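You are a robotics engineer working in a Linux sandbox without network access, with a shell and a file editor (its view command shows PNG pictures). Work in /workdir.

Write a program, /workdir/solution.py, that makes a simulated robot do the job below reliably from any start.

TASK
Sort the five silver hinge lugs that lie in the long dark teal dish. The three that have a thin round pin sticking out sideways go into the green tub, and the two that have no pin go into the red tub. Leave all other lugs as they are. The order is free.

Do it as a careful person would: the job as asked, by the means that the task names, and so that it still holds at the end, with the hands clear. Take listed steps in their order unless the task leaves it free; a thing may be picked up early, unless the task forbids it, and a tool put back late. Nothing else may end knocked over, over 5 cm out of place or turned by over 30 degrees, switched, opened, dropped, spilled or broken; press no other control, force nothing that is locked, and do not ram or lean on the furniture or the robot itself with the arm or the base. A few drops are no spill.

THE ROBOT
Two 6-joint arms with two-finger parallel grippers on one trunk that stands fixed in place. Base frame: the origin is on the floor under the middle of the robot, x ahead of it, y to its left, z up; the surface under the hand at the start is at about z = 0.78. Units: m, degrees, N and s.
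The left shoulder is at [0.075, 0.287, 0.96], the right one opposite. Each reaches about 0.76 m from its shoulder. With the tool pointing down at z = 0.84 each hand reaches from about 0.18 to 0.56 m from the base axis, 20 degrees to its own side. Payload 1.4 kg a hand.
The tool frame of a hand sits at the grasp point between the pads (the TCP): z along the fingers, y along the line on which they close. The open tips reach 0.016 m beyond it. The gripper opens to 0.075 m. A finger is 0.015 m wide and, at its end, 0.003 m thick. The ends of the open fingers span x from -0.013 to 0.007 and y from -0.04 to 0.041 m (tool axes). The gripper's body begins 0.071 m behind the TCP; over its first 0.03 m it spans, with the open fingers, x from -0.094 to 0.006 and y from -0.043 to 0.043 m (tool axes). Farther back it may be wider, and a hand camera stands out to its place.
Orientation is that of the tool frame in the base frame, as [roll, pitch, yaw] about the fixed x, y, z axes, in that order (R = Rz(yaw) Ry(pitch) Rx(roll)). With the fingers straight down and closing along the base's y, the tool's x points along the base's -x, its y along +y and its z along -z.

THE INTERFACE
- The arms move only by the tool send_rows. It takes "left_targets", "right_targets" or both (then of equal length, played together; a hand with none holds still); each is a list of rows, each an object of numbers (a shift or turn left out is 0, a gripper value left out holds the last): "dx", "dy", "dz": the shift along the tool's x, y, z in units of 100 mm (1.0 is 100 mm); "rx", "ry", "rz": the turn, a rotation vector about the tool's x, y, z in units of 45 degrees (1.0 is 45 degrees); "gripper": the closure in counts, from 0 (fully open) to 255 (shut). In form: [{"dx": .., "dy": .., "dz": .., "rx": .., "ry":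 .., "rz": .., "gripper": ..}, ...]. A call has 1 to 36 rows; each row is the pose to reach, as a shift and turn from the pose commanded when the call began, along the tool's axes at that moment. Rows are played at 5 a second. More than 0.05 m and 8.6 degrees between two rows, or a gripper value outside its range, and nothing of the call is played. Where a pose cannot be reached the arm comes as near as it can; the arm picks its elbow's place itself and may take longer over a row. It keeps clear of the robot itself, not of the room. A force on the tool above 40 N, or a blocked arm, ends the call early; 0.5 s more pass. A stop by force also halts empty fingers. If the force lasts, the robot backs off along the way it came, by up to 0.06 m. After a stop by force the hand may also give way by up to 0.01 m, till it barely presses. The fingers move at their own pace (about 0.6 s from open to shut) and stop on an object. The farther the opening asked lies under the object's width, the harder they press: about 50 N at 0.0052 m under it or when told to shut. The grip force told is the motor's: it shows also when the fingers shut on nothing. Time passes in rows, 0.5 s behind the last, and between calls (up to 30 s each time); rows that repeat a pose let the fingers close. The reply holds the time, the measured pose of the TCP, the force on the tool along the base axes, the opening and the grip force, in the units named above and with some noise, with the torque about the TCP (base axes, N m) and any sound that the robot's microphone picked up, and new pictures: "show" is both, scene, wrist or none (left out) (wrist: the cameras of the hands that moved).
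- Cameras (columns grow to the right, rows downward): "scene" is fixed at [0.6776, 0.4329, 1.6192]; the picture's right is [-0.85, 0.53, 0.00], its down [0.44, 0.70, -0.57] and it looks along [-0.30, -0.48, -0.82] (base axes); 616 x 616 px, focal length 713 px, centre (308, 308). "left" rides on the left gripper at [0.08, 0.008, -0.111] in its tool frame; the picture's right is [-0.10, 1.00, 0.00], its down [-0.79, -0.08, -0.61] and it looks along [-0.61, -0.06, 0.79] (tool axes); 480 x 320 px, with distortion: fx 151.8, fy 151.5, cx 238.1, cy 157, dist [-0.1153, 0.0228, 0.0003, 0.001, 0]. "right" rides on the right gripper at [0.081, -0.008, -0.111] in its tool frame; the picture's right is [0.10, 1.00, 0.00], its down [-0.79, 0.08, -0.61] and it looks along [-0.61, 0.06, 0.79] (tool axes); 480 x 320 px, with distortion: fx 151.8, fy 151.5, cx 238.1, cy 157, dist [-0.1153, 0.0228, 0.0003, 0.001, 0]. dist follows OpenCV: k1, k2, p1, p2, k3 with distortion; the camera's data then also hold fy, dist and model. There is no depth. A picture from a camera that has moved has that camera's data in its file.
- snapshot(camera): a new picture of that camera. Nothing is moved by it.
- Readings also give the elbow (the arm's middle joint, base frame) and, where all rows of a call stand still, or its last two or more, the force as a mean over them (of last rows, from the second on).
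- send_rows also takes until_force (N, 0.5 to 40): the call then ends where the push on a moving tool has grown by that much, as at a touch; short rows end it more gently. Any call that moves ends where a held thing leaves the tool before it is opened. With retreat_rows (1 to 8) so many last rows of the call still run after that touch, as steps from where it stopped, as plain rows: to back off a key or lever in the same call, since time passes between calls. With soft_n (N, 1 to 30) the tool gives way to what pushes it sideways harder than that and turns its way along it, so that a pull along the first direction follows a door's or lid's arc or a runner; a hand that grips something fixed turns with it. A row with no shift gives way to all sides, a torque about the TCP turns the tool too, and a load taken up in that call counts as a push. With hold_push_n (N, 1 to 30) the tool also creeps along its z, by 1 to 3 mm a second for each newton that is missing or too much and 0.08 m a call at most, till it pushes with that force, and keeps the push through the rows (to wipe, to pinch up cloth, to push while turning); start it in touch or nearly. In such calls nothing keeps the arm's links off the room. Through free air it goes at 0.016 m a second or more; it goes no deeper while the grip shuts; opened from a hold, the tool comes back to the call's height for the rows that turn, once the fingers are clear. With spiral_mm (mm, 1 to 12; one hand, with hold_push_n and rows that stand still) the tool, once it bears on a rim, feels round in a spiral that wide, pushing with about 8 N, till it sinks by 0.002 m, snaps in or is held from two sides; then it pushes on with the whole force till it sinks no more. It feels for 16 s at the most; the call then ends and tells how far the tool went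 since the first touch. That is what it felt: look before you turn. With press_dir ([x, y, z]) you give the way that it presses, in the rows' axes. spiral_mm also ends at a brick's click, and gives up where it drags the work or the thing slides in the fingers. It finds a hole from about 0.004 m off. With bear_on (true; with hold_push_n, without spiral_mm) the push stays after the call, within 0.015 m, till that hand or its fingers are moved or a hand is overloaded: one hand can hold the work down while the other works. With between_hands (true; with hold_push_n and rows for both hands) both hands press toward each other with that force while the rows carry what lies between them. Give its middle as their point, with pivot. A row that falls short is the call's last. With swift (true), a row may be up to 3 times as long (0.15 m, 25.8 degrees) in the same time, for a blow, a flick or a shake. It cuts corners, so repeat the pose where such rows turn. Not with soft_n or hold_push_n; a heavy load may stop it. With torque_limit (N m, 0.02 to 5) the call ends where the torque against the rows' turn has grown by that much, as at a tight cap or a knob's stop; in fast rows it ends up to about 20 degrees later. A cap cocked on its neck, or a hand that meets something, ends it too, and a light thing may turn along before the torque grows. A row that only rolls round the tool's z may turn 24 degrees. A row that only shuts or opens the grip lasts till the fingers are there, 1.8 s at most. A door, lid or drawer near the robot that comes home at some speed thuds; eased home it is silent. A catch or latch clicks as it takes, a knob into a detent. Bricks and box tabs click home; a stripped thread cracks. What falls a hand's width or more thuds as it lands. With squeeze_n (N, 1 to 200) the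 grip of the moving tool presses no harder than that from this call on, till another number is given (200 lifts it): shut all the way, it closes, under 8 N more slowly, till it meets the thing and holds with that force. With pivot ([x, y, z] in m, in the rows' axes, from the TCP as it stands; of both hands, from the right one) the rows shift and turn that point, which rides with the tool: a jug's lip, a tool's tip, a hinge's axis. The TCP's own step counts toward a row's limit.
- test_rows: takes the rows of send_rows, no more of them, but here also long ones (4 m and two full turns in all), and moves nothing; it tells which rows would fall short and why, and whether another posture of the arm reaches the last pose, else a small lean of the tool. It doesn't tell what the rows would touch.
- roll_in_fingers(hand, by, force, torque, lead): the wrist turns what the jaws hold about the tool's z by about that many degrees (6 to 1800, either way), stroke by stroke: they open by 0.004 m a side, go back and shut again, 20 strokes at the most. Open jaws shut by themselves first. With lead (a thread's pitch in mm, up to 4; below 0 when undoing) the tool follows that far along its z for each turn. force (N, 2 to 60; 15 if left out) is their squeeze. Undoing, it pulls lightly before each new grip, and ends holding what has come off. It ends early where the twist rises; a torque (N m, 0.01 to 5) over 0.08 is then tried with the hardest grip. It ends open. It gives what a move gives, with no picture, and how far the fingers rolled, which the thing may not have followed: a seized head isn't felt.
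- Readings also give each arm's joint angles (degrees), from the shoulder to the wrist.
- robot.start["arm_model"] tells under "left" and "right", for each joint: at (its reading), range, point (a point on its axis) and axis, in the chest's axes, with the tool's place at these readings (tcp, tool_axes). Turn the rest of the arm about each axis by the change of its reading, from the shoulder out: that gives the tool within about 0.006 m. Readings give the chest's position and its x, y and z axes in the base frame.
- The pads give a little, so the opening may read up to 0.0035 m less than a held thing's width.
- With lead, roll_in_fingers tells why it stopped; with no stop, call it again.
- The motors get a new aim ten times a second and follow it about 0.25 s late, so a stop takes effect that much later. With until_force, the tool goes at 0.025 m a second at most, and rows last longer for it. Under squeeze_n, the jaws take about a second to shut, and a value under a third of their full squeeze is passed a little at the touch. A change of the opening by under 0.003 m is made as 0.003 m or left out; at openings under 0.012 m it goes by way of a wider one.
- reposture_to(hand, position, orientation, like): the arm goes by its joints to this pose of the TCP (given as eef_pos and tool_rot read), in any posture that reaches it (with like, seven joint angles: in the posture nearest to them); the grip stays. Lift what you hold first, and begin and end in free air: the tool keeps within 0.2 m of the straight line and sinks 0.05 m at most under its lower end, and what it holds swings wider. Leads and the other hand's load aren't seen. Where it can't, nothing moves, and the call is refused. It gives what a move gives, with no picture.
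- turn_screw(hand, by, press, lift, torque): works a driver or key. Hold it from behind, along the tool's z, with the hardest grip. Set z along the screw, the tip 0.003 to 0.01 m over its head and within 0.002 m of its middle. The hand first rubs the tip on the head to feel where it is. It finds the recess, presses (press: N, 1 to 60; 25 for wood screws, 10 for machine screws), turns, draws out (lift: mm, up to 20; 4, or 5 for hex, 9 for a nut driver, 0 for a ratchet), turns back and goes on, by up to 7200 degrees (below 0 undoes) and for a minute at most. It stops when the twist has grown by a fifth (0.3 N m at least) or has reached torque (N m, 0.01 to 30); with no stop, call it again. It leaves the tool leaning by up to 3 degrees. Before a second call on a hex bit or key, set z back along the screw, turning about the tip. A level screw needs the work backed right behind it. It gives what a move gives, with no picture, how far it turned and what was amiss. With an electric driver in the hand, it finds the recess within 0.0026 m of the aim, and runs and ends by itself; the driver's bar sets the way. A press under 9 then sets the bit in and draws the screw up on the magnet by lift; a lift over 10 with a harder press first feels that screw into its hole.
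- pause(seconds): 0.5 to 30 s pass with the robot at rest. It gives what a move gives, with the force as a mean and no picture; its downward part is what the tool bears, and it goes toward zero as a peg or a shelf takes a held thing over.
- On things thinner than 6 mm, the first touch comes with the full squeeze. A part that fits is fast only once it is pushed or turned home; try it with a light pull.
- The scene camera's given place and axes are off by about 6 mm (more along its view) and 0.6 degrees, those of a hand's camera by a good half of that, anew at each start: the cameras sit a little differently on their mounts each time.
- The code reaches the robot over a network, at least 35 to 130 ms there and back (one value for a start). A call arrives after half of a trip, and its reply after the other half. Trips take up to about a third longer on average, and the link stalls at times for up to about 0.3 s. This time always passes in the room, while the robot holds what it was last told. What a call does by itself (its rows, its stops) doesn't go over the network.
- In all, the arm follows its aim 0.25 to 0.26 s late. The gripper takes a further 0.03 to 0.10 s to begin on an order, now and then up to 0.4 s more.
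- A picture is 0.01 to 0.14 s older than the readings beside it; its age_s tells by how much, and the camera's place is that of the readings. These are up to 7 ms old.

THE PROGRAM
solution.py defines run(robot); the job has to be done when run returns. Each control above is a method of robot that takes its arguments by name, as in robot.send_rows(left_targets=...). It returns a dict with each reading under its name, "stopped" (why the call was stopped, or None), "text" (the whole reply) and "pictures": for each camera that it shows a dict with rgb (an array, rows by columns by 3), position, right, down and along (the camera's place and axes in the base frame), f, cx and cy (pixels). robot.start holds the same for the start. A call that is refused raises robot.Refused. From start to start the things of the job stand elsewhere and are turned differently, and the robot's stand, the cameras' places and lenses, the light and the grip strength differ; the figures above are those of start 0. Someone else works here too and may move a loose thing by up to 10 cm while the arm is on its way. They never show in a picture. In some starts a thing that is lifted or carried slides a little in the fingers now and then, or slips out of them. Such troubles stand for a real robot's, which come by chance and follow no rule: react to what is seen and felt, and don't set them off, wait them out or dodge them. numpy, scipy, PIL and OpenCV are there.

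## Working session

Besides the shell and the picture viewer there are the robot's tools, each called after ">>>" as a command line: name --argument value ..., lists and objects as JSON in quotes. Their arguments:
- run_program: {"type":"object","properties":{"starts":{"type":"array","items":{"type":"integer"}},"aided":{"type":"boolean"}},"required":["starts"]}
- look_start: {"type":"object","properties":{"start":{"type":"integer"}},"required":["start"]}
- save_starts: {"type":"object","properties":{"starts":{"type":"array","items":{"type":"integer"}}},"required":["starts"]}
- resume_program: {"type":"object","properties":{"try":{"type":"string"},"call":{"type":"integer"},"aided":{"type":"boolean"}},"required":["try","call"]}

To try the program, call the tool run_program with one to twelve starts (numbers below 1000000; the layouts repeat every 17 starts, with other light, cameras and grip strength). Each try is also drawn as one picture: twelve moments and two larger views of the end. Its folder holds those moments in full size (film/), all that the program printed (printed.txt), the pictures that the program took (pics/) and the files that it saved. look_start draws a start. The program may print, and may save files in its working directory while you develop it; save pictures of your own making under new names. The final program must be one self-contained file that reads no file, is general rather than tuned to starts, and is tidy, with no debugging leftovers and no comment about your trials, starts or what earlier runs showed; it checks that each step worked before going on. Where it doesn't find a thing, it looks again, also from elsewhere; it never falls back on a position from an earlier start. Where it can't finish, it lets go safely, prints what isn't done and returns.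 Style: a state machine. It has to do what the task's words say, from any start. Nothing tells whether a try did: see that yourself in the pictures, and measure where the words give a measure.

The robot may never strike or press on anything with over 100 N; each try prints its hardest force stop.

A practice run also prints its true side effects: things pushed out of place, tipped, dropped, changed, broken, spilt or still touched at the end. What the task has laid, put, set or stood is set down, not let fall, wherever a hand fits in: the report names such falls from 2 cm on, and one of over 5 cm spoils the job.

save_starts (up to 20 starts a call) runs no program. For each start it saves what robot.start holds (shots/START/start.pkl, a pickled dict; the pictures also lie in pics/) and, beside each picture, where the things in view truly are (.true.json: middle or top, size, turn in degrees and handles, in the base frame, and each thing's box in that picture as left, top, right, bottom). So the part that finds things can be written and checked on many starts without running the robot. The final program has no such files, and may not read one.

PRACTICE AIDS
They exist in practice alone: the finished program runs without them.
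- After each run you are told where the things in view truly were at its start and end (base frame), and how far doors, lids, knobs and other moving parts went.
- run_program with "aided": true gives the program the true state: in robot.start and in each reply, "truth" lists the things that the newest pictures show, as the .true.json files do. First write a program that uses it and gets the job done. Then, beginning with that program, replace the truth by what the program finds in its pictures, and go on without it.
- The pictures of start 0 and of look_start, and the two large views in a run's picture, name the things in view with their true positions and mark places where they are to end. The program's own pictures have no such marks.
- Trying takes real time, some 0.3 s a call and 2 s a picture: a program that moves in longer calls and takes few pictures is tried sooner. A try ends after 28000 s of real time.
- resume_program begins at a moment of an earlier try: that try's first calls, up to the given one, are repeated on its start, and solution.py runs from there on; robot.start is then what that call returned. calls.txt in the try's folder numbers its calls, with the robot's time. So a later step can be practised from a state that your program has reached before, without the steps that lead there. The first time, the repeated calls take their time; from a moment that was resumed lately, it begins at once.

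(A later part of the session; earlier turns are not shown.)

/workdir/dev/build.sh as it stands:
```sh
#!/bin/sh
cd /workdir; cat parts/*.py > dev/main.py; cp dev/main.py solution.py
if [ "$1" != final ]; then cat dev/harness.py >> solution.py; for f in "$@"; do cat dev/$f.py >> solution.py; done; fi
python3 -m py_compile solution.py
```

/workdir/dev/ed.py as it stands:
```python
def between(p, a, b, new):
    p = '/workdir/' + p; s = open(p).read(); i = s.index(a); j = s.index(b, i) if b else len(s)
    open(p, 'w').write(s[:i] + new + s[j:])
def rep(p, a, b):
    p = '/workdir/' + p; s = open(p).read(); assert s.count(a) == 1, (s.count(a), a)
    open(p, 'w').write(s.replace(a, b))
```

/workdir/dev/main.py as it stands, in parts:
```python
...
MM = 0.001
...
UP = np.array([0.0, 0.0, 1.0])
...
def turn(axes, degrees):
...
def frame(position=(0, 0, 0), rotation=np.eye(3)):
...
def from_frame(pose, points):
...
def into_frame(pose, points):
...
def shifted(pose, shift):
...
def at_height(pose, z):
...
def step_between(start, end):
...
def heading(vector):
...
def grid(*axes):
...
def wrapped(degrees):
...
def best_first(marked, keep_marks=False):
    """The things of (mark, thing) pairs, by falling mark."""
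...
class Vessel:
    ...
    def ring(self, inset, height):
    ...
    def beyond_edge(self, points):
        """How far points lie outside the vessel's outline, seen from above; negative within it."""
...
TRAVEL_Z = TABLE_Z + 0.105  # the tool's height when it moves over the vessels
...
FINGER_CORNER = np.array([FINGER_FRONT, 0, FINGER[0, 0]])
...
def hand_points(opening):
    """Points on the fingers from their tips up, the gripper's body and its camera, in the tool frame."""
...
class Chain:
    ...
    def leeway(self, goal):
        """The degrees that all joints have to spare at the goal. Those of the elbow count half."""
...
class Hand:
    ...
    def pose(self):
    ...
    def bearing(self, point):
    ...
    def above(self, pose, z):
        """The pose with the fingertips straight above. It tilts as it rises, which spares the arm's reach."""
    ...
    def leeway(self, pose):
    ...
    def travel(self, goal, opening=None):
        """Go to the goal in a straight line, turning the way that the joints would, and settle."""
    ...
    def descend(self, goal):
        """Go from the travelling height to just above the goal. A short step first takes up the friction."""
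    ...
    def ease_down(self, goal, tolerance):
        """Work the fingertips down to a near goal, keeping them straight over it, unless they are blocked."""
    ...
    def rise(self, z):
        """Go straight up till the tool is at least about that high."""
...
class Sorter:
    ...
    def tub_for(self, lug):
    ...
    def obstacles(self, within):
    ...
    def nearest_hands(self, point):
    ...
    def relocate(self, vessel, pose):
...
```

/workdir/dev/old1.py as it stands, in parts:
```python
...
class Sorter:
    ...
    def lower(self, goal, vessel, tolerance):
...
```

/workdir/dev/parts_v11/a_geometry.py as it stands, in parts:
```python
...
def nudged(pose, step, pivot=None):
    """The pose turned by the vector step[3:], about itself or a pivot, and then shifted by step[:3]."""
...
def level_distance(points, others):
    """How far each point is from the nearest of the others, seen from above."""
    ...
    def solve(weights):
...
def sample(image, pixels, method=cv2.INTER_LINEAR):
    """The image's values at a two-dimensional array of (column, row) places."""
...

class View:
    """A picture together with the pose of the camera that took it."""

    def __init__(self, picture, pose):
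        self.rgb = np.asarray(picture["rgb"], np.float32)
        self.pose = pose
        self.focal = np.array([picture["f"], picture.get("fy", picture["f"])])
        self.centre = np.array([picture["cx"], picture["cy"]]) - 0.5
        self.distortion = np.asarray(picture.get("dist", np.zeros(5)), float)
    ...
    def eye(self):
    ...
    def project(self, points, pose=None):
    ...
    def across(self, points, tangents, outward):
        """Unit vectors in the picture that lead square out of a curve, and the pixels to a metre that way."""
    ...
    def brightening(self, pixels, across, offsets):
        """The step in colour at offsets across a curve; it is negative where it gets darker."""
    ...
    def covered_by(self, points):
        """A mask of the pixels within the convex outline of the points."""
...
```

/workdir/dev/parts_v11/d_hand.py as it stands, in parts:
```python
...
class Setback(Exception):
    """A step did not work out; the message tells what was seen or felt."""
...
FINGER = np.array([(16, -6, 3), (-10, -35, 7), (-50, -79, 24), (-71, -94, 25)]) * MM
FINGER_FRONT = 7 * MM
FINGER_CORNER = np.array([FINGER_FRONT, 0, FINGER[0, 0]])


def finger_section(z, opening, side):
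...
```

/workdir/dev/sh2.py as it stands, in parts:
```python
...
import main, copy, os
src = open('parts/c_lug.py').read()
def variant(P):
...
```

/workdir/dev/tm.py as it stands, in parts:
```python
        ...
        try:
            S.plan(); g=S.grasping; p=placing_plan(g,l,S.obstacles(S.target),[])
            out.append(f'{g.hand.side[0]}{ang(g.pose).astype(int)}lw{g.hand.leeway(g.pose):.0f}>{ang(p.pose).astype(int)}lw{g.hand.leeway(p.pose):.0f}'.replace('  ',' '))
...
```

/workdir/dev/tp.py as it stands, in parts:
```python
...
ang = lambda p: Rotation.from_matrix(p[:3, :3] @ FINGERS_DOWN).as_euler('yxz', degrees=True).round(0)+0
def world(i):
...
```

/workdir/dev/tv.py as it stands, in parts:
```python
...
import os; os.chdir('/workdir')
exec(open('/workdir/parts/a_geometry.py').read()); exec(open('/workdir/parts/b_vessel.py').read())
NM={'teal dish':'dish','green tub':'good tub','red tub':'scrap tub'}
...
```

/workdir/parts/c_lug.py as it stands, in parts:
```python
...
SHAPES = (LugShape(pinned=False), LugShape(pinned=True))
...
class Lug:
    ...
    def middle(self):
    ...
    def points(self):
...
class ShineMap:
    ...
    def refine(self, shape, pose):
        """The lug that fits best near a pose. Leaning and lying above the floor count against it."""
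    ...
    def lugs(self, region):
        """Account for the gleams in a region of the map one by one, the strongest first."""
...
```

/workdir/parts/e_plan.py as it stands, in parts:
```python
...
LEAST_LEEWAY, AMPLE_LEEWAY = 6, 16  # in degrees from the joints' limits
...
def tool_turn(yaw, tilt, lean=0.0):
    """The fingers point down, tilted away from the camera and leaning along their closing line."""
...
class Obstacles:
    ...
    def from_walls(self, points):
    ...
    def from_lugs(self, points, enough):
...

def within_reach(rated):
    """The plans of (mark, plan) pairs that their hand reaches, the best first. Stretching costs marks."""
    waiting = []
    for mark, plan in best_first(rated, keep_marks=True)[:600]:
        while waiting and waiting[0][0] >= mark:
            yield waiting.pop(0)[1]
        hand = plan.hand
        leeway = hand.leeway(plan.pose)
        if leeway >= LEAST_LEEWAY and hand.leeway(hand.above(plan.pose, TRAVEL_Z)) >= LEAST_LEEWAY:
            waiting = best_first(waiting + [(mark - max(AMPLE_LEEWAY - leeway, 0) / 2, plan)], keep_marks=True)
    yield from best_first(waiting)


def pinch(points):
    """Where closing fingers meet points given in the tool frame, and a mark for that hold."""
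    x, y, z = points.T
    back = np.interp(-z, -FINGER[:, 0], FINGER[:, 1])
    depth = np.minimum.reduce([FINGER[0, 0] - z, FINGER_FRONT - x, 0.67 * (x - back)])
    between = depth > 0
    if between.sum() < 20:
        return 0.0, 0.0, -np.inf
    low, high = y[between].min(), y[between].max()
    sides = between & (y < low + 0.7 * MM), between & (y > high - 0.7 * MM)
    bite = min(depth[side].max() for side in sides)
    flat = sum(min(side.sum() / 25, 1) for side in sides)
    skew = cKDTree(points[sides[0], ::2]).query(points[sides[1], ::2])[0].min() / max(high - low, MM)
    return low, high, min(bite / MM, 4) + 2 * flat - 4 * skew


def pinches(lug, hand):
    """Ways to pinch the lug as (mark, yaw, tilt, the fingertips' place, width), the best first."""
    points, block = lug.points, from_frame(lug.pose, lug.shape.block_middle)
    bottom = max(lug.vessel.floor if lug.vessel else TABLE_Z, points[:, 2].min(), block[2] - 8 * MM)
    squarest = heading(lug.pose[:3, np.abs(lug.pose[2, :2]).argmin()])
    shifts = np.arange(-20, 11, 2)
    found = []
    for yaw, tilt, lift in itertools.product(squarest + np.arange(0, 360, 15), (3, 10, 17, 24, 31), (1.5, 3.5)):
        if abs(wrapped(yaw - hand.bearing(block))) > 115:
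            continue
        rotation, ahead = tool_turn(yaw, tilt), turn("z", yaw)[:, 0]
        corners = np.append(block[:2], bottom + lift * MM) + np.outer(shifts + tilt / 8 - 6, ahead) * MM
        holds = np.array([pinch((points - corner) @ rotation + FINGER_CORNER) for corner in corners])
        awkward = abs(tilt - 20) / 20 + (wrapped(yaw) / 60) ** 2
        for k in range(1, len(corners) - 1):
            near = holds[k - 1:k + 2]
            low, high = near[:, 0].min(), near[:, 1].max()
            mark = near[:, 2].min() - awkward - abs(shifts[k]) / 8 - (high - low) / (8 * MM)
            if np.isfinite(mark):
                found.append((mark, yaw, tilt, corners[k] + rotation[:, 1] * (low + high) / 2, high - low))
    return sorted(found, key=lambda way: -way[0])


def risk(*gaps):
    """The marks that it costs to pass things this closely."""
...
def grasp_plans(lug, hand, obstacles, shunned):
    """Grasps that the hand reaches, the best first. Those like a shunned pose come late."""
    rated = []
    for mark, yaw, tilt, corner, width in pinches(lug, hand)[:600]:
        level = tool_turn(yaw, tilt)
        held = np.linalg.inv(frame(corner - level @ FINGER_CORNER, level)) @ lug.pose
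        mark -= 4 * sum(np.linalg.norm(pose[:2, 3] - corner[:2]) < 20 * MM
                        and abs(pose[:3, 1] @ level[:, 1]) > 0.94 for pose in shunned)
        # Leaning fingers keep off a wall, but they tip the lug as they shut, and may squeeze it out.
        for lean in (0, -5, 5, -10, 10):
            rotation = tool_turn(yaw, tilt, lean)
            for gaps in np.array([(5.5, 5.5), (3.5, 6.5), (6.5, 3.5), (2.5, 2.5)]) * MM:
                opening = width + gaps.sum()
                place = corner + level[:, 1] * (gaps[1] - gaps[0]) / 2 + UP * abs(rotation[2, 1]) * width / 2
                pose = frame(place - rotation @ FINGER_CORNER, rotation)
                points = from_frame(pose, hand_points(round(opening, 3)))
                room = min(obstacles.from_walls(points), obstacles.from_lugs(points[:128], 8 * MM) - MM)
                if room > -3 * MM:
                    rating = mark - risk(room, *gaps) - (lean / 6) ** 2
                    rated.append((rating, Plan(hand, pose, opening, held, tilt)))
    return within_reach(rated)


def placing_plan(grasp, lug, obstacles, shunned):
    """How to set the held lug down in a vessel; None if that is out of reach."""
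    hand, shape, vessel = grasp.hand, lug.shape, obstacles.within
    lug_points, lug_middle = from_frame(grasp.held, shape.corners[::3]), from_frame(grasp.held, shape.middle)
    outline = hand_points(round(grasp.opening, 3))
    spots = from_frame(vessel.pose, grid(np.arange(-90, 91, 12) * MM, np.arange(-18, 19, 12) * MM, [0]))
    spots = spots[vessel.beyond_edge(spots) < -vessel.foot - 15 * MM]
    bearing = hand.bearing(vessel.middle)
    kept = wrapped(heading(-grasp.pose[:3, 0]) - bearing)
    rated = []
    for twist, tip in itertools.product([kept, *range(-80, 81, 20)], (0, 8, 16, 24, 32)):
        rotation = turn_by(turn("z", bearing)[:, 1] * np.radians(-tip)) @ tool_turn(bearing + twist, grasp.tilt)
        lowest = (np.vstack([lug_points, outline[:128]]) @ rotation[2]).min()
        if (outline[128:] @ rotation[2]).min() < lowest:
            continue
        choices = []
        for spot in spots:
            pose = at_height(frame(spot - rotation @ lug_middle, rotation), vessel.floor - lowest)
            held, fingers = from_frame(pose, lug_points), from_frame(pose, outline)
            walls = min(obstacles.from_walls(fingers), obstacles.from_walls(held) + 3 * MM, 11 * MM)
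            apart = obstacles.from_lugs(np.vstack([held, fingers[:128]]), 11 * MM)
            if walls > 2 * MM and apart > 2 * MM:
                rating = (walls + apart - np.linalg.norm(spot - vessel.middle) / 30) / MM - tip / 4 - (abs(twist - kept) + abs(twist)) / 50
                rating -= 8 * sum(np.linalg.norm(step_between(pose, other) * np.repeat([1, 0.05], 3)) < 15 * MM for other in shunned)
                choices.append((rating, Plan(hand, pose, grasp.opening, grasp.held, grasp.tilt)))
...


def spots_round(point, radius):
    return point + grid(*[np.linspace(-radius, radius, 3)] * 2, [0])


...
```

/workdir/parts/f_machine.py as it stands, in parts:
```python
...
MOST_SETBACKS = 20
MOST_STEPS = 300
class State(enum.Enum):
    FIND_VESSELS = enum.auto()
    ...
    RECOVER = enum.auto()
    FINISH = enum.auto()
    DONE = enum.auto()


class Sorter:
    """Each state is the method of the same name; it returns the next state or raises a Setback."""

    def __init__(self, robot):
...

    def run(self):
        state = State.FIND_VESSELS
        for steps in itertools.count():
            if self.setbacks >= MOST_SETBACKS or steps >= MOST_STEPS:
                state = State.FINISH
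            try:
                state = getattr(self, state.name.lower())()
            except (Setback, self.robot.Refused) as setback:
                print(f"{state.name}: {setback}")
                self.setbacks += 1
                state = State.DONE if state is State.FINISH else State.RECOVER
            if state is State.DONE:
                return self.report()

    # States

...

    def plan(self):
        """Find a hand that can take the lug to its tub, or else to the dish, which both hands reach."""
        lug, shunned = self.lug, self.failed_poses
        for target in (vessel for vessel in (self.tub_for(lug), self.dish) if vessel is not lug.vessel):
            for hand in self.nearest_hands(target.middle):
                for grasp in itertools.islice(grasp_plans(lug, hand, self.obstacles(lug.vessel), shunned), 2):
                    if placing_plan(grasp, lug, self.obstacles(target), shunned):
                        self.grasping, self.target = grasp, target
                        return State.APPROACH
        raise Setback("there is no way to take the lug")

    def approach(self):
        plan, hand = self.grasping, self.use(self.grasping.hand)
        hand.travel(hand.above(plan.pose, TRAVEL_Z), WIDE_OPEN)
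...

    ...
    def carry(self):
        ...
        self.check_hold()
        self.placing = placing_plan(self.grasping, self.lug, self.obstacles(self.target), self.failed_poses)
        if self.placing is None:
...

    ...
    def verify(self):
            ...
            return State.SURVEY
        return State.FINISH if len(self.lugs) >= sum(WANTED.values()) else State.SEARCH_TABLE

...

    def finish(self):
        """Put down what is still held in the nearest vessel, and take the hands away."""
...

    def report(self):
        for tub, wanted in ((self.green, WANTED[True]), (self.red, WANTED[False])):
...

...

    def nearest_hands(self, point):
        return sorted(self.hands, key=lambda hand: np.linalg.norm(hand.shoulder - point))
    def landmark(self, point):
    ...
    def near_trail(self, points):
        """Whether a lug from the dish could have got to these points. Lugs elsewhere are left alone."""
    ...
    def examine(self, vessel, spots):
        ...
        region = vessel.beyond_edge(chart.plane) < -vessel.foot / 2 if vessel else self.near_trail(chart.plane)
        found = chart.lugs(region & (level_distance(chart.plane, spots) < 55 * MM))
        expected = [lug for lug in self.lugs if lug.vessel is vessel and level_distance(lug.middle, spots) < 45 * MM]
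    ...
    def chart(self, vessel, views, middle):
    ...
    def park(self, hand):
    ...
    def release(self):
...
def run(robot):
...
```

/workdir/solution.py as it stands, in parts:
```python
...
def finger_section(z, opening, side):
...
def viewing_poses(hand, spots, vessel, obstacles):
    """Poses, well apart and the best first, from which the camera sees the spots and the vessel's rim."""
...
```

```bash
cd /workdir && cat > /tmp/e3.py <<'EOF'
import sys; sys.path.insert(0,'dev')
from ed import *
f='parts/e_plan.py'
rep(f,'''        if abs(wrapped(yaw - hand.bearing(block))) > 115:
            continue
        rotation, ahead = tool_turn(yaw, tilt), turn("z", yaw)[:, 0]
''','''        rotation, ahead = tool_turn(yaw, tilt), turn("z", yaw)[:, 0]
        rough = frame(block - rotation @ FINGER_CORNER, rotation)
        if abs(wrapped(yaw - hand.bearing(block))) > 115 or hand.leeway(rough) < LEAST_LEEWAY / 2:
            continue
''')
EOF
python3 /tmp/e3.py; dev/build.sh final; export OMP_NUM_THREADS=1 OPENBLAS_NUM_THREADS=1; for n in 15 21 3 30 36; do python3 dev/tm.py $n $((n+1)); done
cat > /tmp/r.py <<'EOF'
import sys; sys.path.insert(0,'/workdir/dev')
from tp import *
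S=world(2); h=S.hands[1]; print(h.shoulder, np.degrees(h.chain.limits))
for z in (.785,.82):
  for tilt in (0,10,17,24,31,40,49,57,65):
    R=tool_turn(10,tilt); rs=[r for r in np.arange(.4,.8,.005) if h.leeway(p:=frame(np.r_[h.shoulder[:2]+r*turn('z',10)[:2,0],z]-R@FINGER_CORNER,R))>=6 and h.leeway(h.above(p,TRAVEL_Z))>=6]
    print(z,tilt,round(max(rs),3), 'cam low',((hand_points(.02)[-27:]-FINGER_CORNER)@R[2]).min().round(3))
for i in range(17):
    S=world(i); print([round(np.linalg.norm((v.middle-h.shoulder)[:2]),3) for v,h in zip(S.vessels[1:],S.hands)],end=' ')
EOF
python3 /tmp/r.py | sed 's/np.float64//g'
```

```text
15 teal  [ 0.35 -0.09] 2 l[-24  5  0]lw35>[-24  0 -2]lw28 r[-17  0  0]lw34>[-17  0  0]lw18 NONE
21 teal  [ 0.41 -0.05] 2 l[-24  5  0]lw35>[-24  0 -2]lw28 r[-17  0  0]lw28>[-24  4  0]lw14 NONE
3 teal  [0.4 0.1] 2 l[-24  5  0]lw25>[-24  0 -2]lw27 NONE l[-17  0  0]lw33>[-17  0  0]lw21
30 teal  [0.45 0.05] 2 l[-24  5  0]lw35>[-24  0 -25]lw11 NONE l[-17  0  0]lw18>[-25  0 -25]lw13
36 teal  [0.36 0.06] 2 l[-24  5  0]lw23>[-24  0 -2]lw17 r[-17  0  0]lw16>[-21 24 -55]lw10 l[-17  0  0]lw32>[-25 -3  3]lw18
[ 0.06  -0.3    0.919] [[-146.  -86.   26.  -86.    4. -116.]
 [ 171.  116.  173.   86.  176.  116.]]
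0.785 0 0.465 cam low 0.107
0.785 10 0.51 cam low 0.089
0.785 17 0.54 cam low 0.075
0.785 24 0.575 cam low 0.06
0.785 31 0.605 cam low 0.044
0.785 40 0.645 cam low 0.022
0.785 49 0.68 cam low 0.0
0.785 57 0.71 cam low -0.02
0.785 65 0.735 cam low -0.039
0.82 0 0.455 cam low 0.107
0.82 10 0.5 cam low 0.089
0.82 17 0.535 cam low 0.075
0.82 24 0.565 cam low 0.06
0.82 31 0.6 cam low 0.044
0.82 40 0.64 cam low 0.022
0.82 49 0.68 cam low 0.0
0.82 57 0.71 cam low -0.02
0.82 65 0.735 cam low -0.039
[(0.52), (0.546)] [(0.518), (0.525)] [(0.565), (0.605)] [(0.509), (0.522)] [(0.501), (0.579)] [(0.541), (0.585)] [(0.476), (0.48)] [(0.452), (0.515)] [(0.515), (0.506)] [(0.554), (0.598)] [(0.451), (0.485)] [(0.521), (0.527)] [(0.513), (0.522)] [(0.582), (0.535)] [(0.522), (0.513)] [(0.505), (0.52)] [(0.526), (0.477)] 
```

```bash
cd /workdir && cat > /tmp/r.py <<'EOF'
import sys; sys.path.insert(0,'/workdir/dev')
from tp import *
for n,k in ((3,1),(30,1),(15,4),(21,4)):
    rng=np.random.default_rng(n); S=world(n%17); v=S.vessels[n%3]
    while True:
        d=turn('z',rng.uniform(0,360))[:,0]*.1
        if all(o.beyond_edge(v.ring(0,0)+d).min()>.003 for o in S.vessels if o is not v): break
    S.relocate(v,shifted(v.pose,d)); l=S.lug=S.lugs[k]; tub=S.tub_for(l)
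    print(n,[(x.middle[:2].round(2),round(heading(x.pose[:3,0]))) for x in S.vessels])
    for h in S.nearest_hands(tub.middle):
        gs=list(itertools.islice(grasp_plans(l,h,S.obstacles(v),[]),2))
        print(' ',h.side,round(np.linalg.norm((l.middle-h.shoulder)[:2]),3),round(np.linalg.norm((tub.middle-h.shoulder)[:2]),3),[(ang(g.pose),bool(placing_plan(g,l,S.obstacles(tub),[]))) for g in gs])
EOF
export OMP_NUM_THREADS=1 OPENBLAS_NUM_THREADS=1; python3 /tmp/r.py
```

```text
3 [(array([0.4, 0.1]), -90), (array([0.54, 0.14]), -69), (array([ 0.56, -0.17]), -93)]
  right 0.559 0.522 [(array([-31.,   5.,   0.]), False), (array([-31.,   5.,   0.]), False)]
  left 0.372 0.689 [(array([-17.,   0.,   0.]), False), (array([-24.,   0.,   0.]), False)]
30 [(array([0.45, 0.05]), -90), (array([0.59, 0.06]), 112), (array([ 0.58, -0.2 ]), -172)]
  right 0.555 0.535 [(array([-31.,   0.,   0.]), False), (array([-31.,   0.,   0.]), False)]
  left 0.44 0.723 [(array([-17.,   0.,   0.]), False), (array([-24.,   0.,   0.]), False)]
15 [(array([ 0.35, -0.09]), -90), (array([0.55, 0.17]), -110), (array([ 0.55, -0.13]), -106)]
  left 0.557 0.505 [(array([-31.,  -5.,   0.]), False), (array([-31.,  -5.,   0.]), False)]
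  right 0.32 0.681 [(array([-17.,   0.,   0.]), False), (array([-24.,   0.,   0.]), False)]
21 [(array([ 0.41, -0.05]), -90), (array([0.55, 0.2 ]), 23), (array([ 0.57, -0.03]), -95)]
  left 0.552 0.501 [(array([-31.,   0.,   0.]), False), (array([-31.,   0.,   0.]), False)]
  right 0.389 0.698 [(array([-17.,   0.,   0.]), False), (array([-24.,   0.,   0.]), False)]
```

```bash
cd /workdir && cat > /tmp/e4.py <<'EOF'
import sys; sys.path.insert(0,'dev')
from ed import *
between('parts/e_plan.py','def placing_plan','def spots_round','''def placings(grasp, shape, obstacles, aim, height):
    """Rated poses in which the tool holds the lug that high over a vessel's floor, near the aim."""
    vessel = obstacles.within
    corners, middle = from_frame(grasp.held, shape.corners[::3]), from_frame(grasp.held, shape.middle)
    outline = hand_points(round(grasp.opening, 3))
    spots = from_frame(vessel.pose, grid(np.arange(-90, 91, 12), np.arange(-18, 19, 12), [0]) * MM)
    spots = spots[vessel.beyond_edge(spots) < -vessel.foot - 15 * MM]
    bearing = grasp.hand.bearing(vessel.middle)
    kept = wrapped(heading(-grasp.pose[:3, 0]) - bearing)
    for twist, tip in itertools.product([kept, *range(-80, 81, 20)], range(-16, 41, 8)):
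        rotation = turn("zyz", (-bearing, -tip, bearing)) @ tool_turn(bearing + twist, grasp.tilt)
        lowest = (np.vstack([corners, outline[:TIP_POINTS]]) @ rotation[2]).min() - height
        if (outline @ rotation[2]).min() < lowest - MM:
            continue
        awkward = abs(tip) / 4 + (abs(twist - kept) + abs(twist)) / 50
        rated = []
        for spot in spots:
            pose = at_height(frame(spot - rotation @ middle, rotation), vessel.floor - lowest)
            held, fingers = from_frame(pose, corners), from_frame(pose, outline)
            walls = min(obstacles.from_walls(fingers), obstacles.from_walls(held) + 3 * MM, 11 * MM)
            apart = obstacles.from_lugs(np.vstack([held, fingers[:TIP_POINTS]]), 11 * MM)
            if min(walls, apart) > 2 * MM:
                rated.append(((walls + apart - np.linalg.norm(spot - aim) / 30) / MM - awkward, pose))
        yield from best_first(rated, keep_marks=True)


def placing_plan(grasp, shape, obstacles, aim, shunned):
    """How to set the held lug down in a vessel or, if its floor is out of reach, to let go just over it."""
    for height in (0, 15 * MM, 30 * MM):
        rated = [(mark - 8 * sum(alike(pose, other) for other in shunned), replace(grasp, pose=pose))
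                 for mark, pose in placings(grasp, shape, obstacles, aim, height)]
        for plan in within_reach(rated):
            return plan
    return None


''')
f='parts/e_plan.py'
between(f,'def within_reach','def pinch(','''def alike(pose, other):
    step = step_between(pose, other)
    return np.linalg.norm(step[:3]) < 15 * MM and np.linalg.norm(step[3:]) < np.radians(20)


def within_reach(rated):
    """The plans of (mark, plan) pairs that their hand reaches, the best first. Stretching costs marks."""
    waiting = []
    for mark, plan in best_first(rated, keep_marks=True)[:2500]:
        while waiting and waiting[0][0] >= mark:
            yield waiting.pop(0)[1]
        hand = plan.hand
        leeway = hand.leeway(plan.pose)
        if leeway >= LEAST_LEEWAY and hand.leeway(hand.above(plan.pose, TRAVEL_Z)) >= LEAST_LEEWAY:
            mark -= max(AMPLE_LEEWAY - leeway, 0) / 2
            waiting = best_first(waiting + [(mark, plan)], keep_marks=True)
    yield from best_first(waiting)


''')
between(f,'        held = np.linalg.inv(frame(corner - level','        # Leaning','''        upright = frame(corner - level @ FINGER_CORNER, level)
        held = np.linalg.inv(upright) @ lug.pose
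        mark -= 4 * sum(alike(upright, pose) for pose in shunned)
''')
rep(f,'points[:128], 8','points[:TIP_POINTS], 8')
rep('parts/d_hand.py','''FINGER_CORNER = np.array([FINGER_FRONT, 0, FINGER[0, 0]])
''','''FINGER_CORNER = np.array([FINGER_FRONT, 0, FINGER[0, 0]])
TIP_POINTS = 128  # so many of the hand's points, from the first on, lie on the fingers' lower parts
''')
f='parts/f_machine.py'
between(f,'    def plan(self):','    def approach','''    def plan(self):
        """Find a hand that can take the lug to its tub. Later, one that brings it nearer will do."""
        lug = self.lug
        for target in [self.tub_for(lug), self.dish] if lug.failures else [self.tub_for(lug)]:
            for hand in self.nearest_hands(target.middle):
                grasps = grasp_plans(lug, hand, self.obstacles(lug.vessel), self.failed_poses)
                for grasp in itertools.islice(grasps, 2):
                    if self.placing_for(grasp, target):
                        self.grasping, self.target = grasp, target
                        return State.APPROACH
        raise Setback("there is no way to take the lug")

''')
rep(f,'placing_plan(self.grasping, self.lug, self.obstacles(self.target), self.failed_poses)','self.placing_for(self.grasping, self.target)')
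rep(f,'''    def nearest_hands(''','''    def placing_for(self, grasp, vessel):
        aim = self.tub_for(self.lug).middle
        return placing_plan(grasp, self.lug.shape, self.obstacles(vessel), aim, self.failed_poses)

    def nearest_hands(''')
rep('dev/tp.py','placing_plan(g,l,S.obstacles(tub),[])','S.placing_for(g,tub)')
rep('dev/tm.py','S.plan(); g=S.grasping; p=placing_plan(g,l,S.obstacles(S.target),[])','l.failures=1; t=time.time(); S.plan(); t=time.time()-t; g=S.grasping; p=S.placing_for(g,S.target); out.append("|"+S.target.name[0]+str((into_frame(S.target.pose,(p.pose@p.held)[:3,3])*1e3).astype(int))+f"{t:.0f}s")')
EOF
python3 /tmp/e4.py; dev/build.sh final; export OMP_NUM_THREADS=1 OPENBLAS_NUM_THREADS=1; (for n in 15 21 3 30 36 42 12 9; do python3 dev/tm.py $n $((n+1)); done >/tmp/a & for n in 2 26 38 19 5 22 47 1 16; do python3 dev/tm.py $n $((n+1)); done > /tmp/b; wait); cat /tmp/a /tmp/b | sed 's/  */ /g'
```

```text
15 teal [ 0.35 -0.09] 2 |g[-11 -6 4]3s l[-24 5 0]lw35>[-24 0 -2]lw28 |r[ 0 -7 4]4s r[-17 0 0]lw34>[-17 0 0]lw18 |g[-10 -7 5]3s l[-31 -5 0]lw17>[-23 2 3]lw26
21 teal [ 0.41 -0.05] 2 |g[-3 -1 4]3s l[-24 5 0]lw35>[-24 0 -2]lw28 |r[24 -6 5]5s r[-17 0 0]lw28>[-24 4 0]lw14 |g[-3 -1 5]3s l[-31 0 0]lw16>[-23 2 0]lw27
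3 teal [0.4 0.1] 2 |g[-10 -3 4]3s l[-24 5 0]lw25>[-24 0 -2]lw27 |r[-11 -6 4]3s r[-31 5 0]lw16>[-23 -2 -3]lw21 |g[-10 -3 4]3s l[-17 0 0]lw33>[-17 0 0]lw21
30 teal [0.45 0.05] 2 |g[20 1 4]4s l[-24 5 0]lw35>[-24 0 -25]lw11 |r[-6 0 4]3s r[-31 0 0]lw15>[-23 -2 0]lw18 |g[20 1 4]4s l[-17 0 0]lw18>[-25 0 -25]lw13
36 teal [0.36 0.06] 2 |g[ 16 -10 4]3s l[-24 5 0]lw23>[-24 0 -2]lw17 |r[24 -4 20]9s r[-24 0 0]lw20>[-31 3 0]lw12 |g[16 1 4]4s l[-17 0 0]lw32>[-25 -3 3]lw18
42 teal [ 0.4 -0.1] 2 |g[-11 -5 4]3s l[-24 5 0]lw29>[-24 0 -2]lw26 |r[0 5 4]4s r[-17 0 0]lw34>[-17 0 0]lw21 |g[-11 -6 5]2s l[-31 -5 -30]lw15>[-23 -1 -27]lw25
12 teal [0.39 0.15] 2 |g[ -7 -10 4]3s l[-24 5 0]lw22>[-24 0 -2]lw24 |r[-1 -4 4]2s r[-31 5 30]lw11>[-23 1 27]lw21 |g[ -6 -11 4]3s l[-17 0 0]lw35>[-17 0 0]lw17
9 teal [0.42 0.15] 2 |g[ 0 -6 4]3s l[-24 5 0]lw25>[-24 0 -2]lw16 |r[-12 -8 13]7s l[-17 0 0]lw30>[ -21 24 -111]lw7 |g[-11 -5 4]4s l[-17 0 0]lw35>[-25 0 -14]lw18
2 red t [ 0.67 -0.14] 2 |r[ 4 12 31]12s r[-24 0 0]lw21>[-30 31 -63]lw14
26 red t [ 0.7 -0.04] 2 |r[-23 -14 46]18s r[-31 0 0]lw16>[-37 31 -56]lw9
38 red t [ 0.67 -0.04] 2 |r[26 11 31]13s r[-24 0 0]lw18>[-30 31 -55]lw8
19 green [0.7 0.1] 2 |g[ 0 -3 16]8s l[-17 0 0]lw25>[-23 31 -96]lw7
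5 red t [ 0.65 -0.01] 2 |r[-42 -12 34]14s r[-31 0 0]lw16>[-39 0 26]lw16
22 green [0.69 0.2 ] 2 |g[11 8 13]7s l[-17 0 0]lw31>[-21 24 -89]lw9
47 red t [ 0.64 -0.12] 2 |r[30 0 4]6s r[-17 0 0]lw23>[-25 0 17]lw7
1 green [0.64 0.1 ] 2 |g[12 8 13]6s l[-17 0 0]lw32>[-21 24 -98]lw17
16 green [0.65 0.15] 2 |g[ -4 -15 6]7s l[-17 0 0]lw32>[-21 -24 65]lw9
```

```bash
cd /workdir && cat > /tmp/e5.py <<'EOF'
import sys; sys.path.insert(0,'dev')
from ed import *
rep('parts/e_plan.py','(0, 15 * MM, 30 * MM)','(0, 12 * MM, 28 * MM)')
f='parts/f_machine.py'
rep(f,'''    FINISH = enum.auto()
''','''    GIVE_UP = enum.auto()
    WITHDRAW = enum.auto()
''')
between(f,'    def run(self):','    # States','''    def run(self):
        state, steps = State.FIND_VESSELS, 0
        while state is not State.DONE:
            steps += 1
            if state not in WAY_OUT and (self.setbacks >= MOST_SETBACKS or steps > MOST_STEPS):
                state = State.GIVE_UP
            try:
                state = getattr(self, state.name.lower())()
            except (Setback, self.robot.Refused) as setback:
                print(f"{state.name}: {setback}")
                self.setbacks += 1
                state = WAY_OUT.get(state, State.RECOVER)
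        self.report()

''')
rep(f,'''    DONE = enum.auto()

''','''    DONE = enum.auto()


WAY_OUT = {State.GIVE_UP: State.WITHDRAW, State.WITHDRAW: State.DONE}  # followed even after a setback

''')
rep(f,'return State.FINISH if','return State.WITHDRAW if')
between(f,'    def finish(self):','    def report','''    def give_up(self):
        """Lower a lug that is still held into the nearest vessel."""
        hand = self.hand
        if hand.holds:
            pose = frame(self.landmark(hand.pose[:3, 3]).middle + UP * 26 * MM, tool_turn(0, 24))
            hand.rise(TRAVEL_Z)
            hand.travel(hand.above(pose, TRAVEL_Z))
            hand.descend(pose)
            hand.ease_down(pose, 3 * MM)
        return State.WITHDRAW

    def withdraw(self):
        if self.hand.holds:
            self.release()
        self.park(self.hand)
        return State.DONE

''')
EOF
python3 /tmp/e5.py; grep -n "FINISH" parts/*.py dev/drop.py dev/fake.py; for f in parts/*.py; do awk -v f=$f 'length>110 {print substr(f,7,1) ":" NR ": " $0}' $f; done
```

```text
a:110:         return np.linalg.solve(weighted @ slopes + np.eye(len(doubt)), (weighted @ peaks - start / doubt)[..., None])[..., 0]
a:163:         along, out = ((self.project(points + 0.1 * MM * way) - pixels) / (0.1 * MM) for way in (tangents, outward))
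b:113:             outer, inner = (-side * view.brightening(pixels + side * half, across, offsets) for side in (1, -1))
b:115:             outer, inner = np.sqrt(np.clip(outer, 0, 30)), np.sqrt(np.clip(inner, 0, 30) + np.clip(-inner, 0, 3))
b:116:             strength = outer * (inner + 1) * sample(suits, pixels[:, None] + offsets[:, None] * across[:, None])
b:119:                 return ((view.project(from_frame(nudged(guess, trial, pivot), points[visible])) - pixels) * across).sum(1)
c:157:                 gain = sum(2 * cv2.matchTemplate(s, d, cv2.TM_CCORR) - cv2.matchTemplate(v, d * d, cv2.TM_CCORR)
c:203:         pair = {best.shape.pinned: best, not best.shape.pinned: self.refine(SHAPES[not best.shape.pinned], best.pose)}
c:211:             strength = cv2.GaussianBlur(self.shine.sum(0) / np.maximum(self.seen.sum(0), 1), (0, 0), 7) * region
c:235:     hulls = [np.vstack([vessel.ring(-MM, vessel.height), vessel.ring(vessel.foot - 5 * MM, 0)]) for vessel in vessels]
d:209:         """Shift the fingertips a little. With one joint to each direction, none that sticks throws them aside."""
d:242:             hidden |= view.covered_by(np.vstack([finger_section(z, self.opening, side) for z in FINGER[k:k + 2, 0]]))
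e:79:     for yaw, tilt, lift in itertools.product(squarest + np.arange(0, 360, 15), (3, 10, 17, 24, 31), (1.5, 3.5)):
e:117:                 room = min(obstacles.from_walls(points), obstacles.from_lugs(points[:TIP_POINTS], 8 * MM) - MM)
e:174:         unhidden = obstacles.from_walls(spots[:, None] + rays[:, None] * np.linspace(0.02, 0.3, 30)[:, None]) > 0
e:186:         if all(np.linalg.norm((eye - other)[:2]) > 0.06 for other in eyes) and hand.leeway(pose) >= LEAST_LEEWAY:
f:214:             print(f"{'Done' if right == wanted else 'NOT DONE'}: {right} of {wanted} lugs seen in the {tub.name}.")
f:274:         """Views of the whole workplace, one after another: with the arms here or there, then from the hands."""
f:298:         for pose in itertools.islice(viewing_poses(hand, spots, landmark, self.obstacles(vessel)), 3 if self.setbacks else 2):
f:304:         region = vessel.beyond_edge(chart.plane) < -vessel.foot / 2 if vessel else self.near_trail(chart.plane)
f:306:         expected = [lug for lug in self.lugs if lug.vessel is vessel and level_distance(lug.middle, spots) < 45 * MM]
```

```bash
cd /workdir && cat > /tmp/e6.py <<'EOF'
import glob
E={
('a',110):'''        pull = weighted @ peaks - start / doubt
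        return np.linalg.solve(weighted @ slopes + np.eye(len(doubt)), pull[..., None])[..., 0]''',
('a',163):'''        along, out = ((self.project(points + 1e-4 * way) - pixels) / 1e-4 for way in (tangents, outward))''',
('b',113):'''            outer = -view.brightening(pixels + half, across, offsets)
            inner = view.brightening(pixels - half, across, offsets)''',
('b',115):'''            inner = np.clip(inner, 0, 30) + np.clip(-inner, 0, 3)''',
('b',116):'''            strength = np.sqrt(np.clip(outer, 0, 30)) * (np.sqrt(inner) + 1)
            strength *= sample(suits, pixels[:, None] + offsets[:, None] * across[:, None])''',
('b',119):'''                moved = from_frame(nudged(guess, trial, pivot), points[visible])
                return ((view.project(moved) - pixels) * across).sum(1)''',
('c',157):'''                gain = sum(2 * correlate(s, d) - correlate(v, d * d)''',
('c',203):'''        pair = [best if shape is best.shape else self.refine(shape, best.pose) for shape in SHAPES]''',
('c',211):'''            shine = self.shine.sum(0) / np.maximum(self.seen.sum(0), 1)
            strength = cv2.GaussianBlur(shine, (0, 0), 7) * region''',
('c',235):'''    hulls = [np.vstack([vessel.ring(-MM, vessel.height), vessel.ring(vessel.foot - 5 * MM, 0)])
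             for vessel in vessels]''',
('d',209):'''        """Shift the fingertips a little, by only three joints, so that a sticking one does little harm."""''',
('d',242):'''            sections = [finger_section(z, self.opening, side) for z in FINGER[k:k + 2, 0]]
            hidden |= view.covered_by(np.vstack(sections))''',
('e',79):'''    for yaw, tilt, lift in itertools.product(squarest + np.arange(0, 360, 15), range(3, 32, 7), (1.5, 3.5)):''',
('e',117):'''                apart = obstacles.from_lugs(points[:TIP_POINTS], 8 * MM) - MM
                room = min(obstacles.from_walls(points), apart)''',
('e',174):'''        sight_lines = spots[:, None] + rays[:, None] * np.linspace(0.02, 0.3, 30)[:, None]
        unhidden = obstacles.from_walls(sight_lines) > 0''',
('e',186):'''        if (not eyes or level_distance(eye, eyes) > 0.06) and hand.leeway(pose) >= LEAST_LEEWAY:''',
('f',214):'''            verdict = "Done" if right == wanted else "NOT DONE"
            print(f"{verdict}: {right} of {wanted} lugs seen in the {tub.name}.")''',
('f',274):'''        """Views of the whole workplace in turn: with the arms here or there, then from the hands."""''',
('f',298):'''        poses = viewing_poses(hand, spots, landmark, self.obstacles(vessel))
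        for pose in itertools.islice(poses, 3 if self.setbacks else 2):''',
('f',304):'''        plane = chart.plane
        region = vessel.beyond_edge(plane) < -vessel.foot / 2 if vessel else self.near_trail(plane)''',
('f',306):'''        expected = [lug for lug in self.lugs
                    if lug.vessel is vessel and level_distance(lug.middle, spots) < 45 * MM]''',
}
for f in glob.glob('parts/*.py'):
    L=open(f).read().split('\n')
    for (k,n),t in E.items():
        if k==f[6]: assert len(L[n-1])>110; L[n-1]=t
    open(f,'w').write('\n'.join(L))
import sys; sys.path.insert(0,'dev')
from ed import *
rep('parts/f_machine.py','level_distance(chart.plane, spots)','level_distance(plane, spots)')
rep('parts/a_geometry.py','''class View:''','''def correlate(image, template):
    return cv2.matchTemplate(image, template, cv2.TM_CCORR)


class View:''')
rep('parts/c_lug.py','# Vessel','# Vessel') if 0 else None
EOF
python3 /tmp/e6.py; dev/build.sh final; awk 'length>110' solution.py; python3 - <<'EOF'
import ast,re,collections
s=open('/workdir/solution.py').read(); t=ast.parse(s)
c=collections.Counter(re.findall(r'[A-Za-z_]\w*',s))
for n in ast.walk(t):
    nm=getattr(n,'name',None) or (n.id if isinstance(n,ast.Name) and isinstance(n.ctx,ast.Store) else n.attr if isinstance(n,ast.Attribute) and isinstance(n.ctx,ast.Store) else None)
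    if nm and c[nm]==1: print('once',nm)
    if isinstance(n,ast.FunctionDef):
        st={x.id for x in ast.walk(n) if isinstance(x,ast.Name) and isinstance(x.ctx,ast.Store)}|{a.arg for a in n.args.args}; ld={x.id for x in ast.walk(n) if isinstance(x,ast.Name) and isinstance(x.ctx,ast.Load)}
        if st-ld-{'_','self'}: print('unused',n.name,st-ld)
EOF
export OMP_NUM_THREADS=1 OPENBLAS_NUM_THREADS=1; python3 dev/tsc.py 0 2 | tail -4; (python3 dev/tp.py p 2 9 > /tmp/a & python3 dev/tp.py vp 13 > /tmp/b; wait); cat /tmp/a /tmp/b | sed 's/  */ /g'; grep -n -B3 -A2 '^# ------' solution.py | cut -c1-60 | head -50
```

```text
once numpy
once find_vessels
once survey
once choose
once inspect
once approach
once carry
once set_down
once verify
once search_table
once recover
once give_up
once withdraw
0 [0.68 0.43 1.62] | 0.98 6mm false 0.58 | 1.00 6mm false 0.49 | 1.00 5mm false 0.53
1 [0.92 0.44 1.62] | 0.94 4mm false 0.38 | 1.00 1mm false 0.53 | 0.96 5mm false 0.45
2 [0.44 0.093] [-24. 5. 0.] [-1. -1.5 3.9] 0.02 3.9 lw 36 -> [-24. 0. -2.] [ 0.018 -0.011] 11.4 lw 17 tip 0 t 2.7 0.6
2 [0.44 0.051] [-24. 0. 0.] [-3. 0. 3.5] 0.021 11.8 lw 21 -> [-32. 3. 4.] [ 0.025 -0.023] 6.9 lw 16 tip 8 t 3.0 6.4
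2 [0.44 0.009] [-24. 0. 0.] [-3. 0. 3.5] 0.021 11.8 lw 30 -> [-24. 0. 0.] [0.044 0.013] 5.5 lw 20 tip 0 t 2.9 1.2
2 [ 0.44 -0.033] [-24. 0. 0.] [-3. 0. 3.5] 0.021 11.8 lw 32 -> [-32. 3. 4.] [-0.023 -0.023] 6.9 lw 12 tip 8 t 3.2 5.1
2 [ 0.44 -0.075] [-24. 0. 0.] [-3. 0. 3.5] 0.021 8.9 lw 16 -> [-24. 0. -17.] [-0.005 0. ] 12.4 lw 8 tip 0 t 2.7 1.4
9 [0.44 0.143] [-24. 5. 0.] [-1. -1.5 3.9] 0.02 3.9 lw 33 -> [-24. 0. -2.] [ 0.001 -0.008] 12.4 lw 16 tip 0 t 2.6 0.5
9 [0.44 0.101] [-31. 0. 0.] [-2.1 0. 3.5] 0.021 6.3 lw 16 -> [-23. 0. 26.] [-0.034 -0.002] 8.9 lw 8 tip 8 t 2.2 1.3
9 [0.44 0.059] [-24. 0. 0.] [-3. 0. 3.5] 0.021 11.8 lw 35 -> [-24. 0. 0.] [-0.034 0.002] 12.4 lw 12 tip 0 t 3.0 0.6
9 [0.44 0.017] [-24. 0. 0.] [-3. 0. 3.5] 0.021 11.8 lw 26 -> [-27. 16. -54.] [-0.008 -0.014] 3.7 lw 10 tip 16 t 2.9 2.3
9 [ 0.44 -0.025] [-24. 0. 0.] [-3. 0. 3.5] 0.021 8.9 lw 25 -> [-24. 0. 0.] [ 0.038 -0.022] 2.2 lw 20 tip 0 t 2.6 0.8
13 teal dish [ 0.44 -0.05 0.78] ([([-0.09, -0.01, 0.19], [-20.0, 0.0]), ([-0.06, -0.09, 0.22], [-10.0, 0.0])], 0.4)
13 green tub [0.588 0.055 0.78 ] ([([-0.13, 0.06, 0.19], [-30.0, 0.0]), ([-0.18, 0.08, 0.25], [-30.0, 0.0])], 1.3)
13 red tub [ 0.585 -0.197 0.78 ] ([([-0.14, -0.03, 0.22], [-20.0, 6.0]), ([-0.15, 0.05, 0.22], [-20.0, 0.0])], 0.9)
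13 lug ([([-0.07, 0.05, 0.19], [-20.0, -17.0]), ([-0.08, -0.04, 0.19], [-20.0, 0.0])], 0.4)
13 lug ([([-0.09, -0.01, 0.19], [-20.0, 0.0]), ([-0.06, -0.09, 0.22], [-10.0, 0.0])], 0.4)
13 lug ([([-0.05, 0.02, 0.22], [-10.0, 0.0]), ([-0.04, -0.06, 0.22], [-10.0, 12.0])], 0.3)
13 [0.44 0.043] [-24. 5. 0.] [-1. -1.5 3.9] 0.02 3.9 lw 31 -> [-24. 0. -25.] [0.022 0.003] 12.1 lw 11 tip 0 t 2.7 1.1
13 [0.44 0.001] [-24. 0. 0.] [-3. -0. 3.5] 0.021 11.8 lw 28 -> [-24. 0. 0.] [-0.004 0. ] 12.4 lw 18 tip 0 t 3.1 0.5
13 [ 0.44 -0.041] [-24. 0. 0.] [-3. 0. 3.5] 0.021 11.8 lw 22 -> [-24. 0. -65.] [0.045 0.013] 5.5 lw 14 tip 0 t 2.9 2.0
13 [ 0.44 -0.083] [-24. 0. 0.] [-3. 0. 3.5] 0.021 11.8 lw 36 -> [-24. 0. 0.] [0.032 0. ] 12.4 lw 27 tip 0 t 2.8 0.7
13 [ 0.44 -0.125] [-31. -5. 0.] [-2.1 0. 3.9] 0.021 4.8 lw 15 -> [-31. 0. -25.] [-0.012 0.005] 8.3 lw 13 tip 0 t 1.6 2.7
23-FINGERS_DOWN = np.diag([-1.0, 1.0, -1.0])
24-
25-
26:# -------------------------------------------------------
27-
28-def turn(axes, degrees):
--
120-    return start + change * doubt, np.abs(slopes @ chang
121-
122-
123:# ------------------------------------------------------
124-
125-def camera_pose(picture):
--
196-    return grid(centre[0] + offsets, centre[1] + offsets
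197-
198-
199:# ------------------------------------------------------
200-
201-# How far a vessel may show from where it is expected, a
--
351-            Vessel("red tub", channel=0, **tub))
352-
353-
354:# ------------------------------------------------------
355-
356-def arc(radius, first=0, last=330, count=12):
--
592-    return ShineMap(views, masks, None, centre, reach)
593-
594-
595:# ------------------------------------------------------
596-
597-class Setback(Exception):
--
871-            self.mount, self.calibrated = nudged(self.mo
872-
873-
874:# ------------------------------------------------------
875-
876-RELEASE_GAP = 4 * MM
--
1063-            yield pose
1064-
1065-
1066:# -----------------------------------------------------
1067-
1068-WANTED = {True: 3, False: 2}  # how many lugs have a pi
```

```bash
cd /workdir && python3 - <<'EOF'
import sys; sys.path.insert(0,'dev')
from ed import *
rep('parts/e_plan.py','''                rated.append(((walls + apart - np.linalg.norm(spot - aim) / 30) / MM - awkward, pose))
        yield from best_first(rated, keep_marks=True)
''','''                mark = (walls + apart - np.linalg.norm(spot - aim) / 30) / MM
                yield mark - risk(walls, apart) - awkward, pose
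''')
rep('parts/e_plan.py','''/ 50
        rated = []
''','''/ 50
''')
EOF
dev/build.sh
```

```text
(no output)
```

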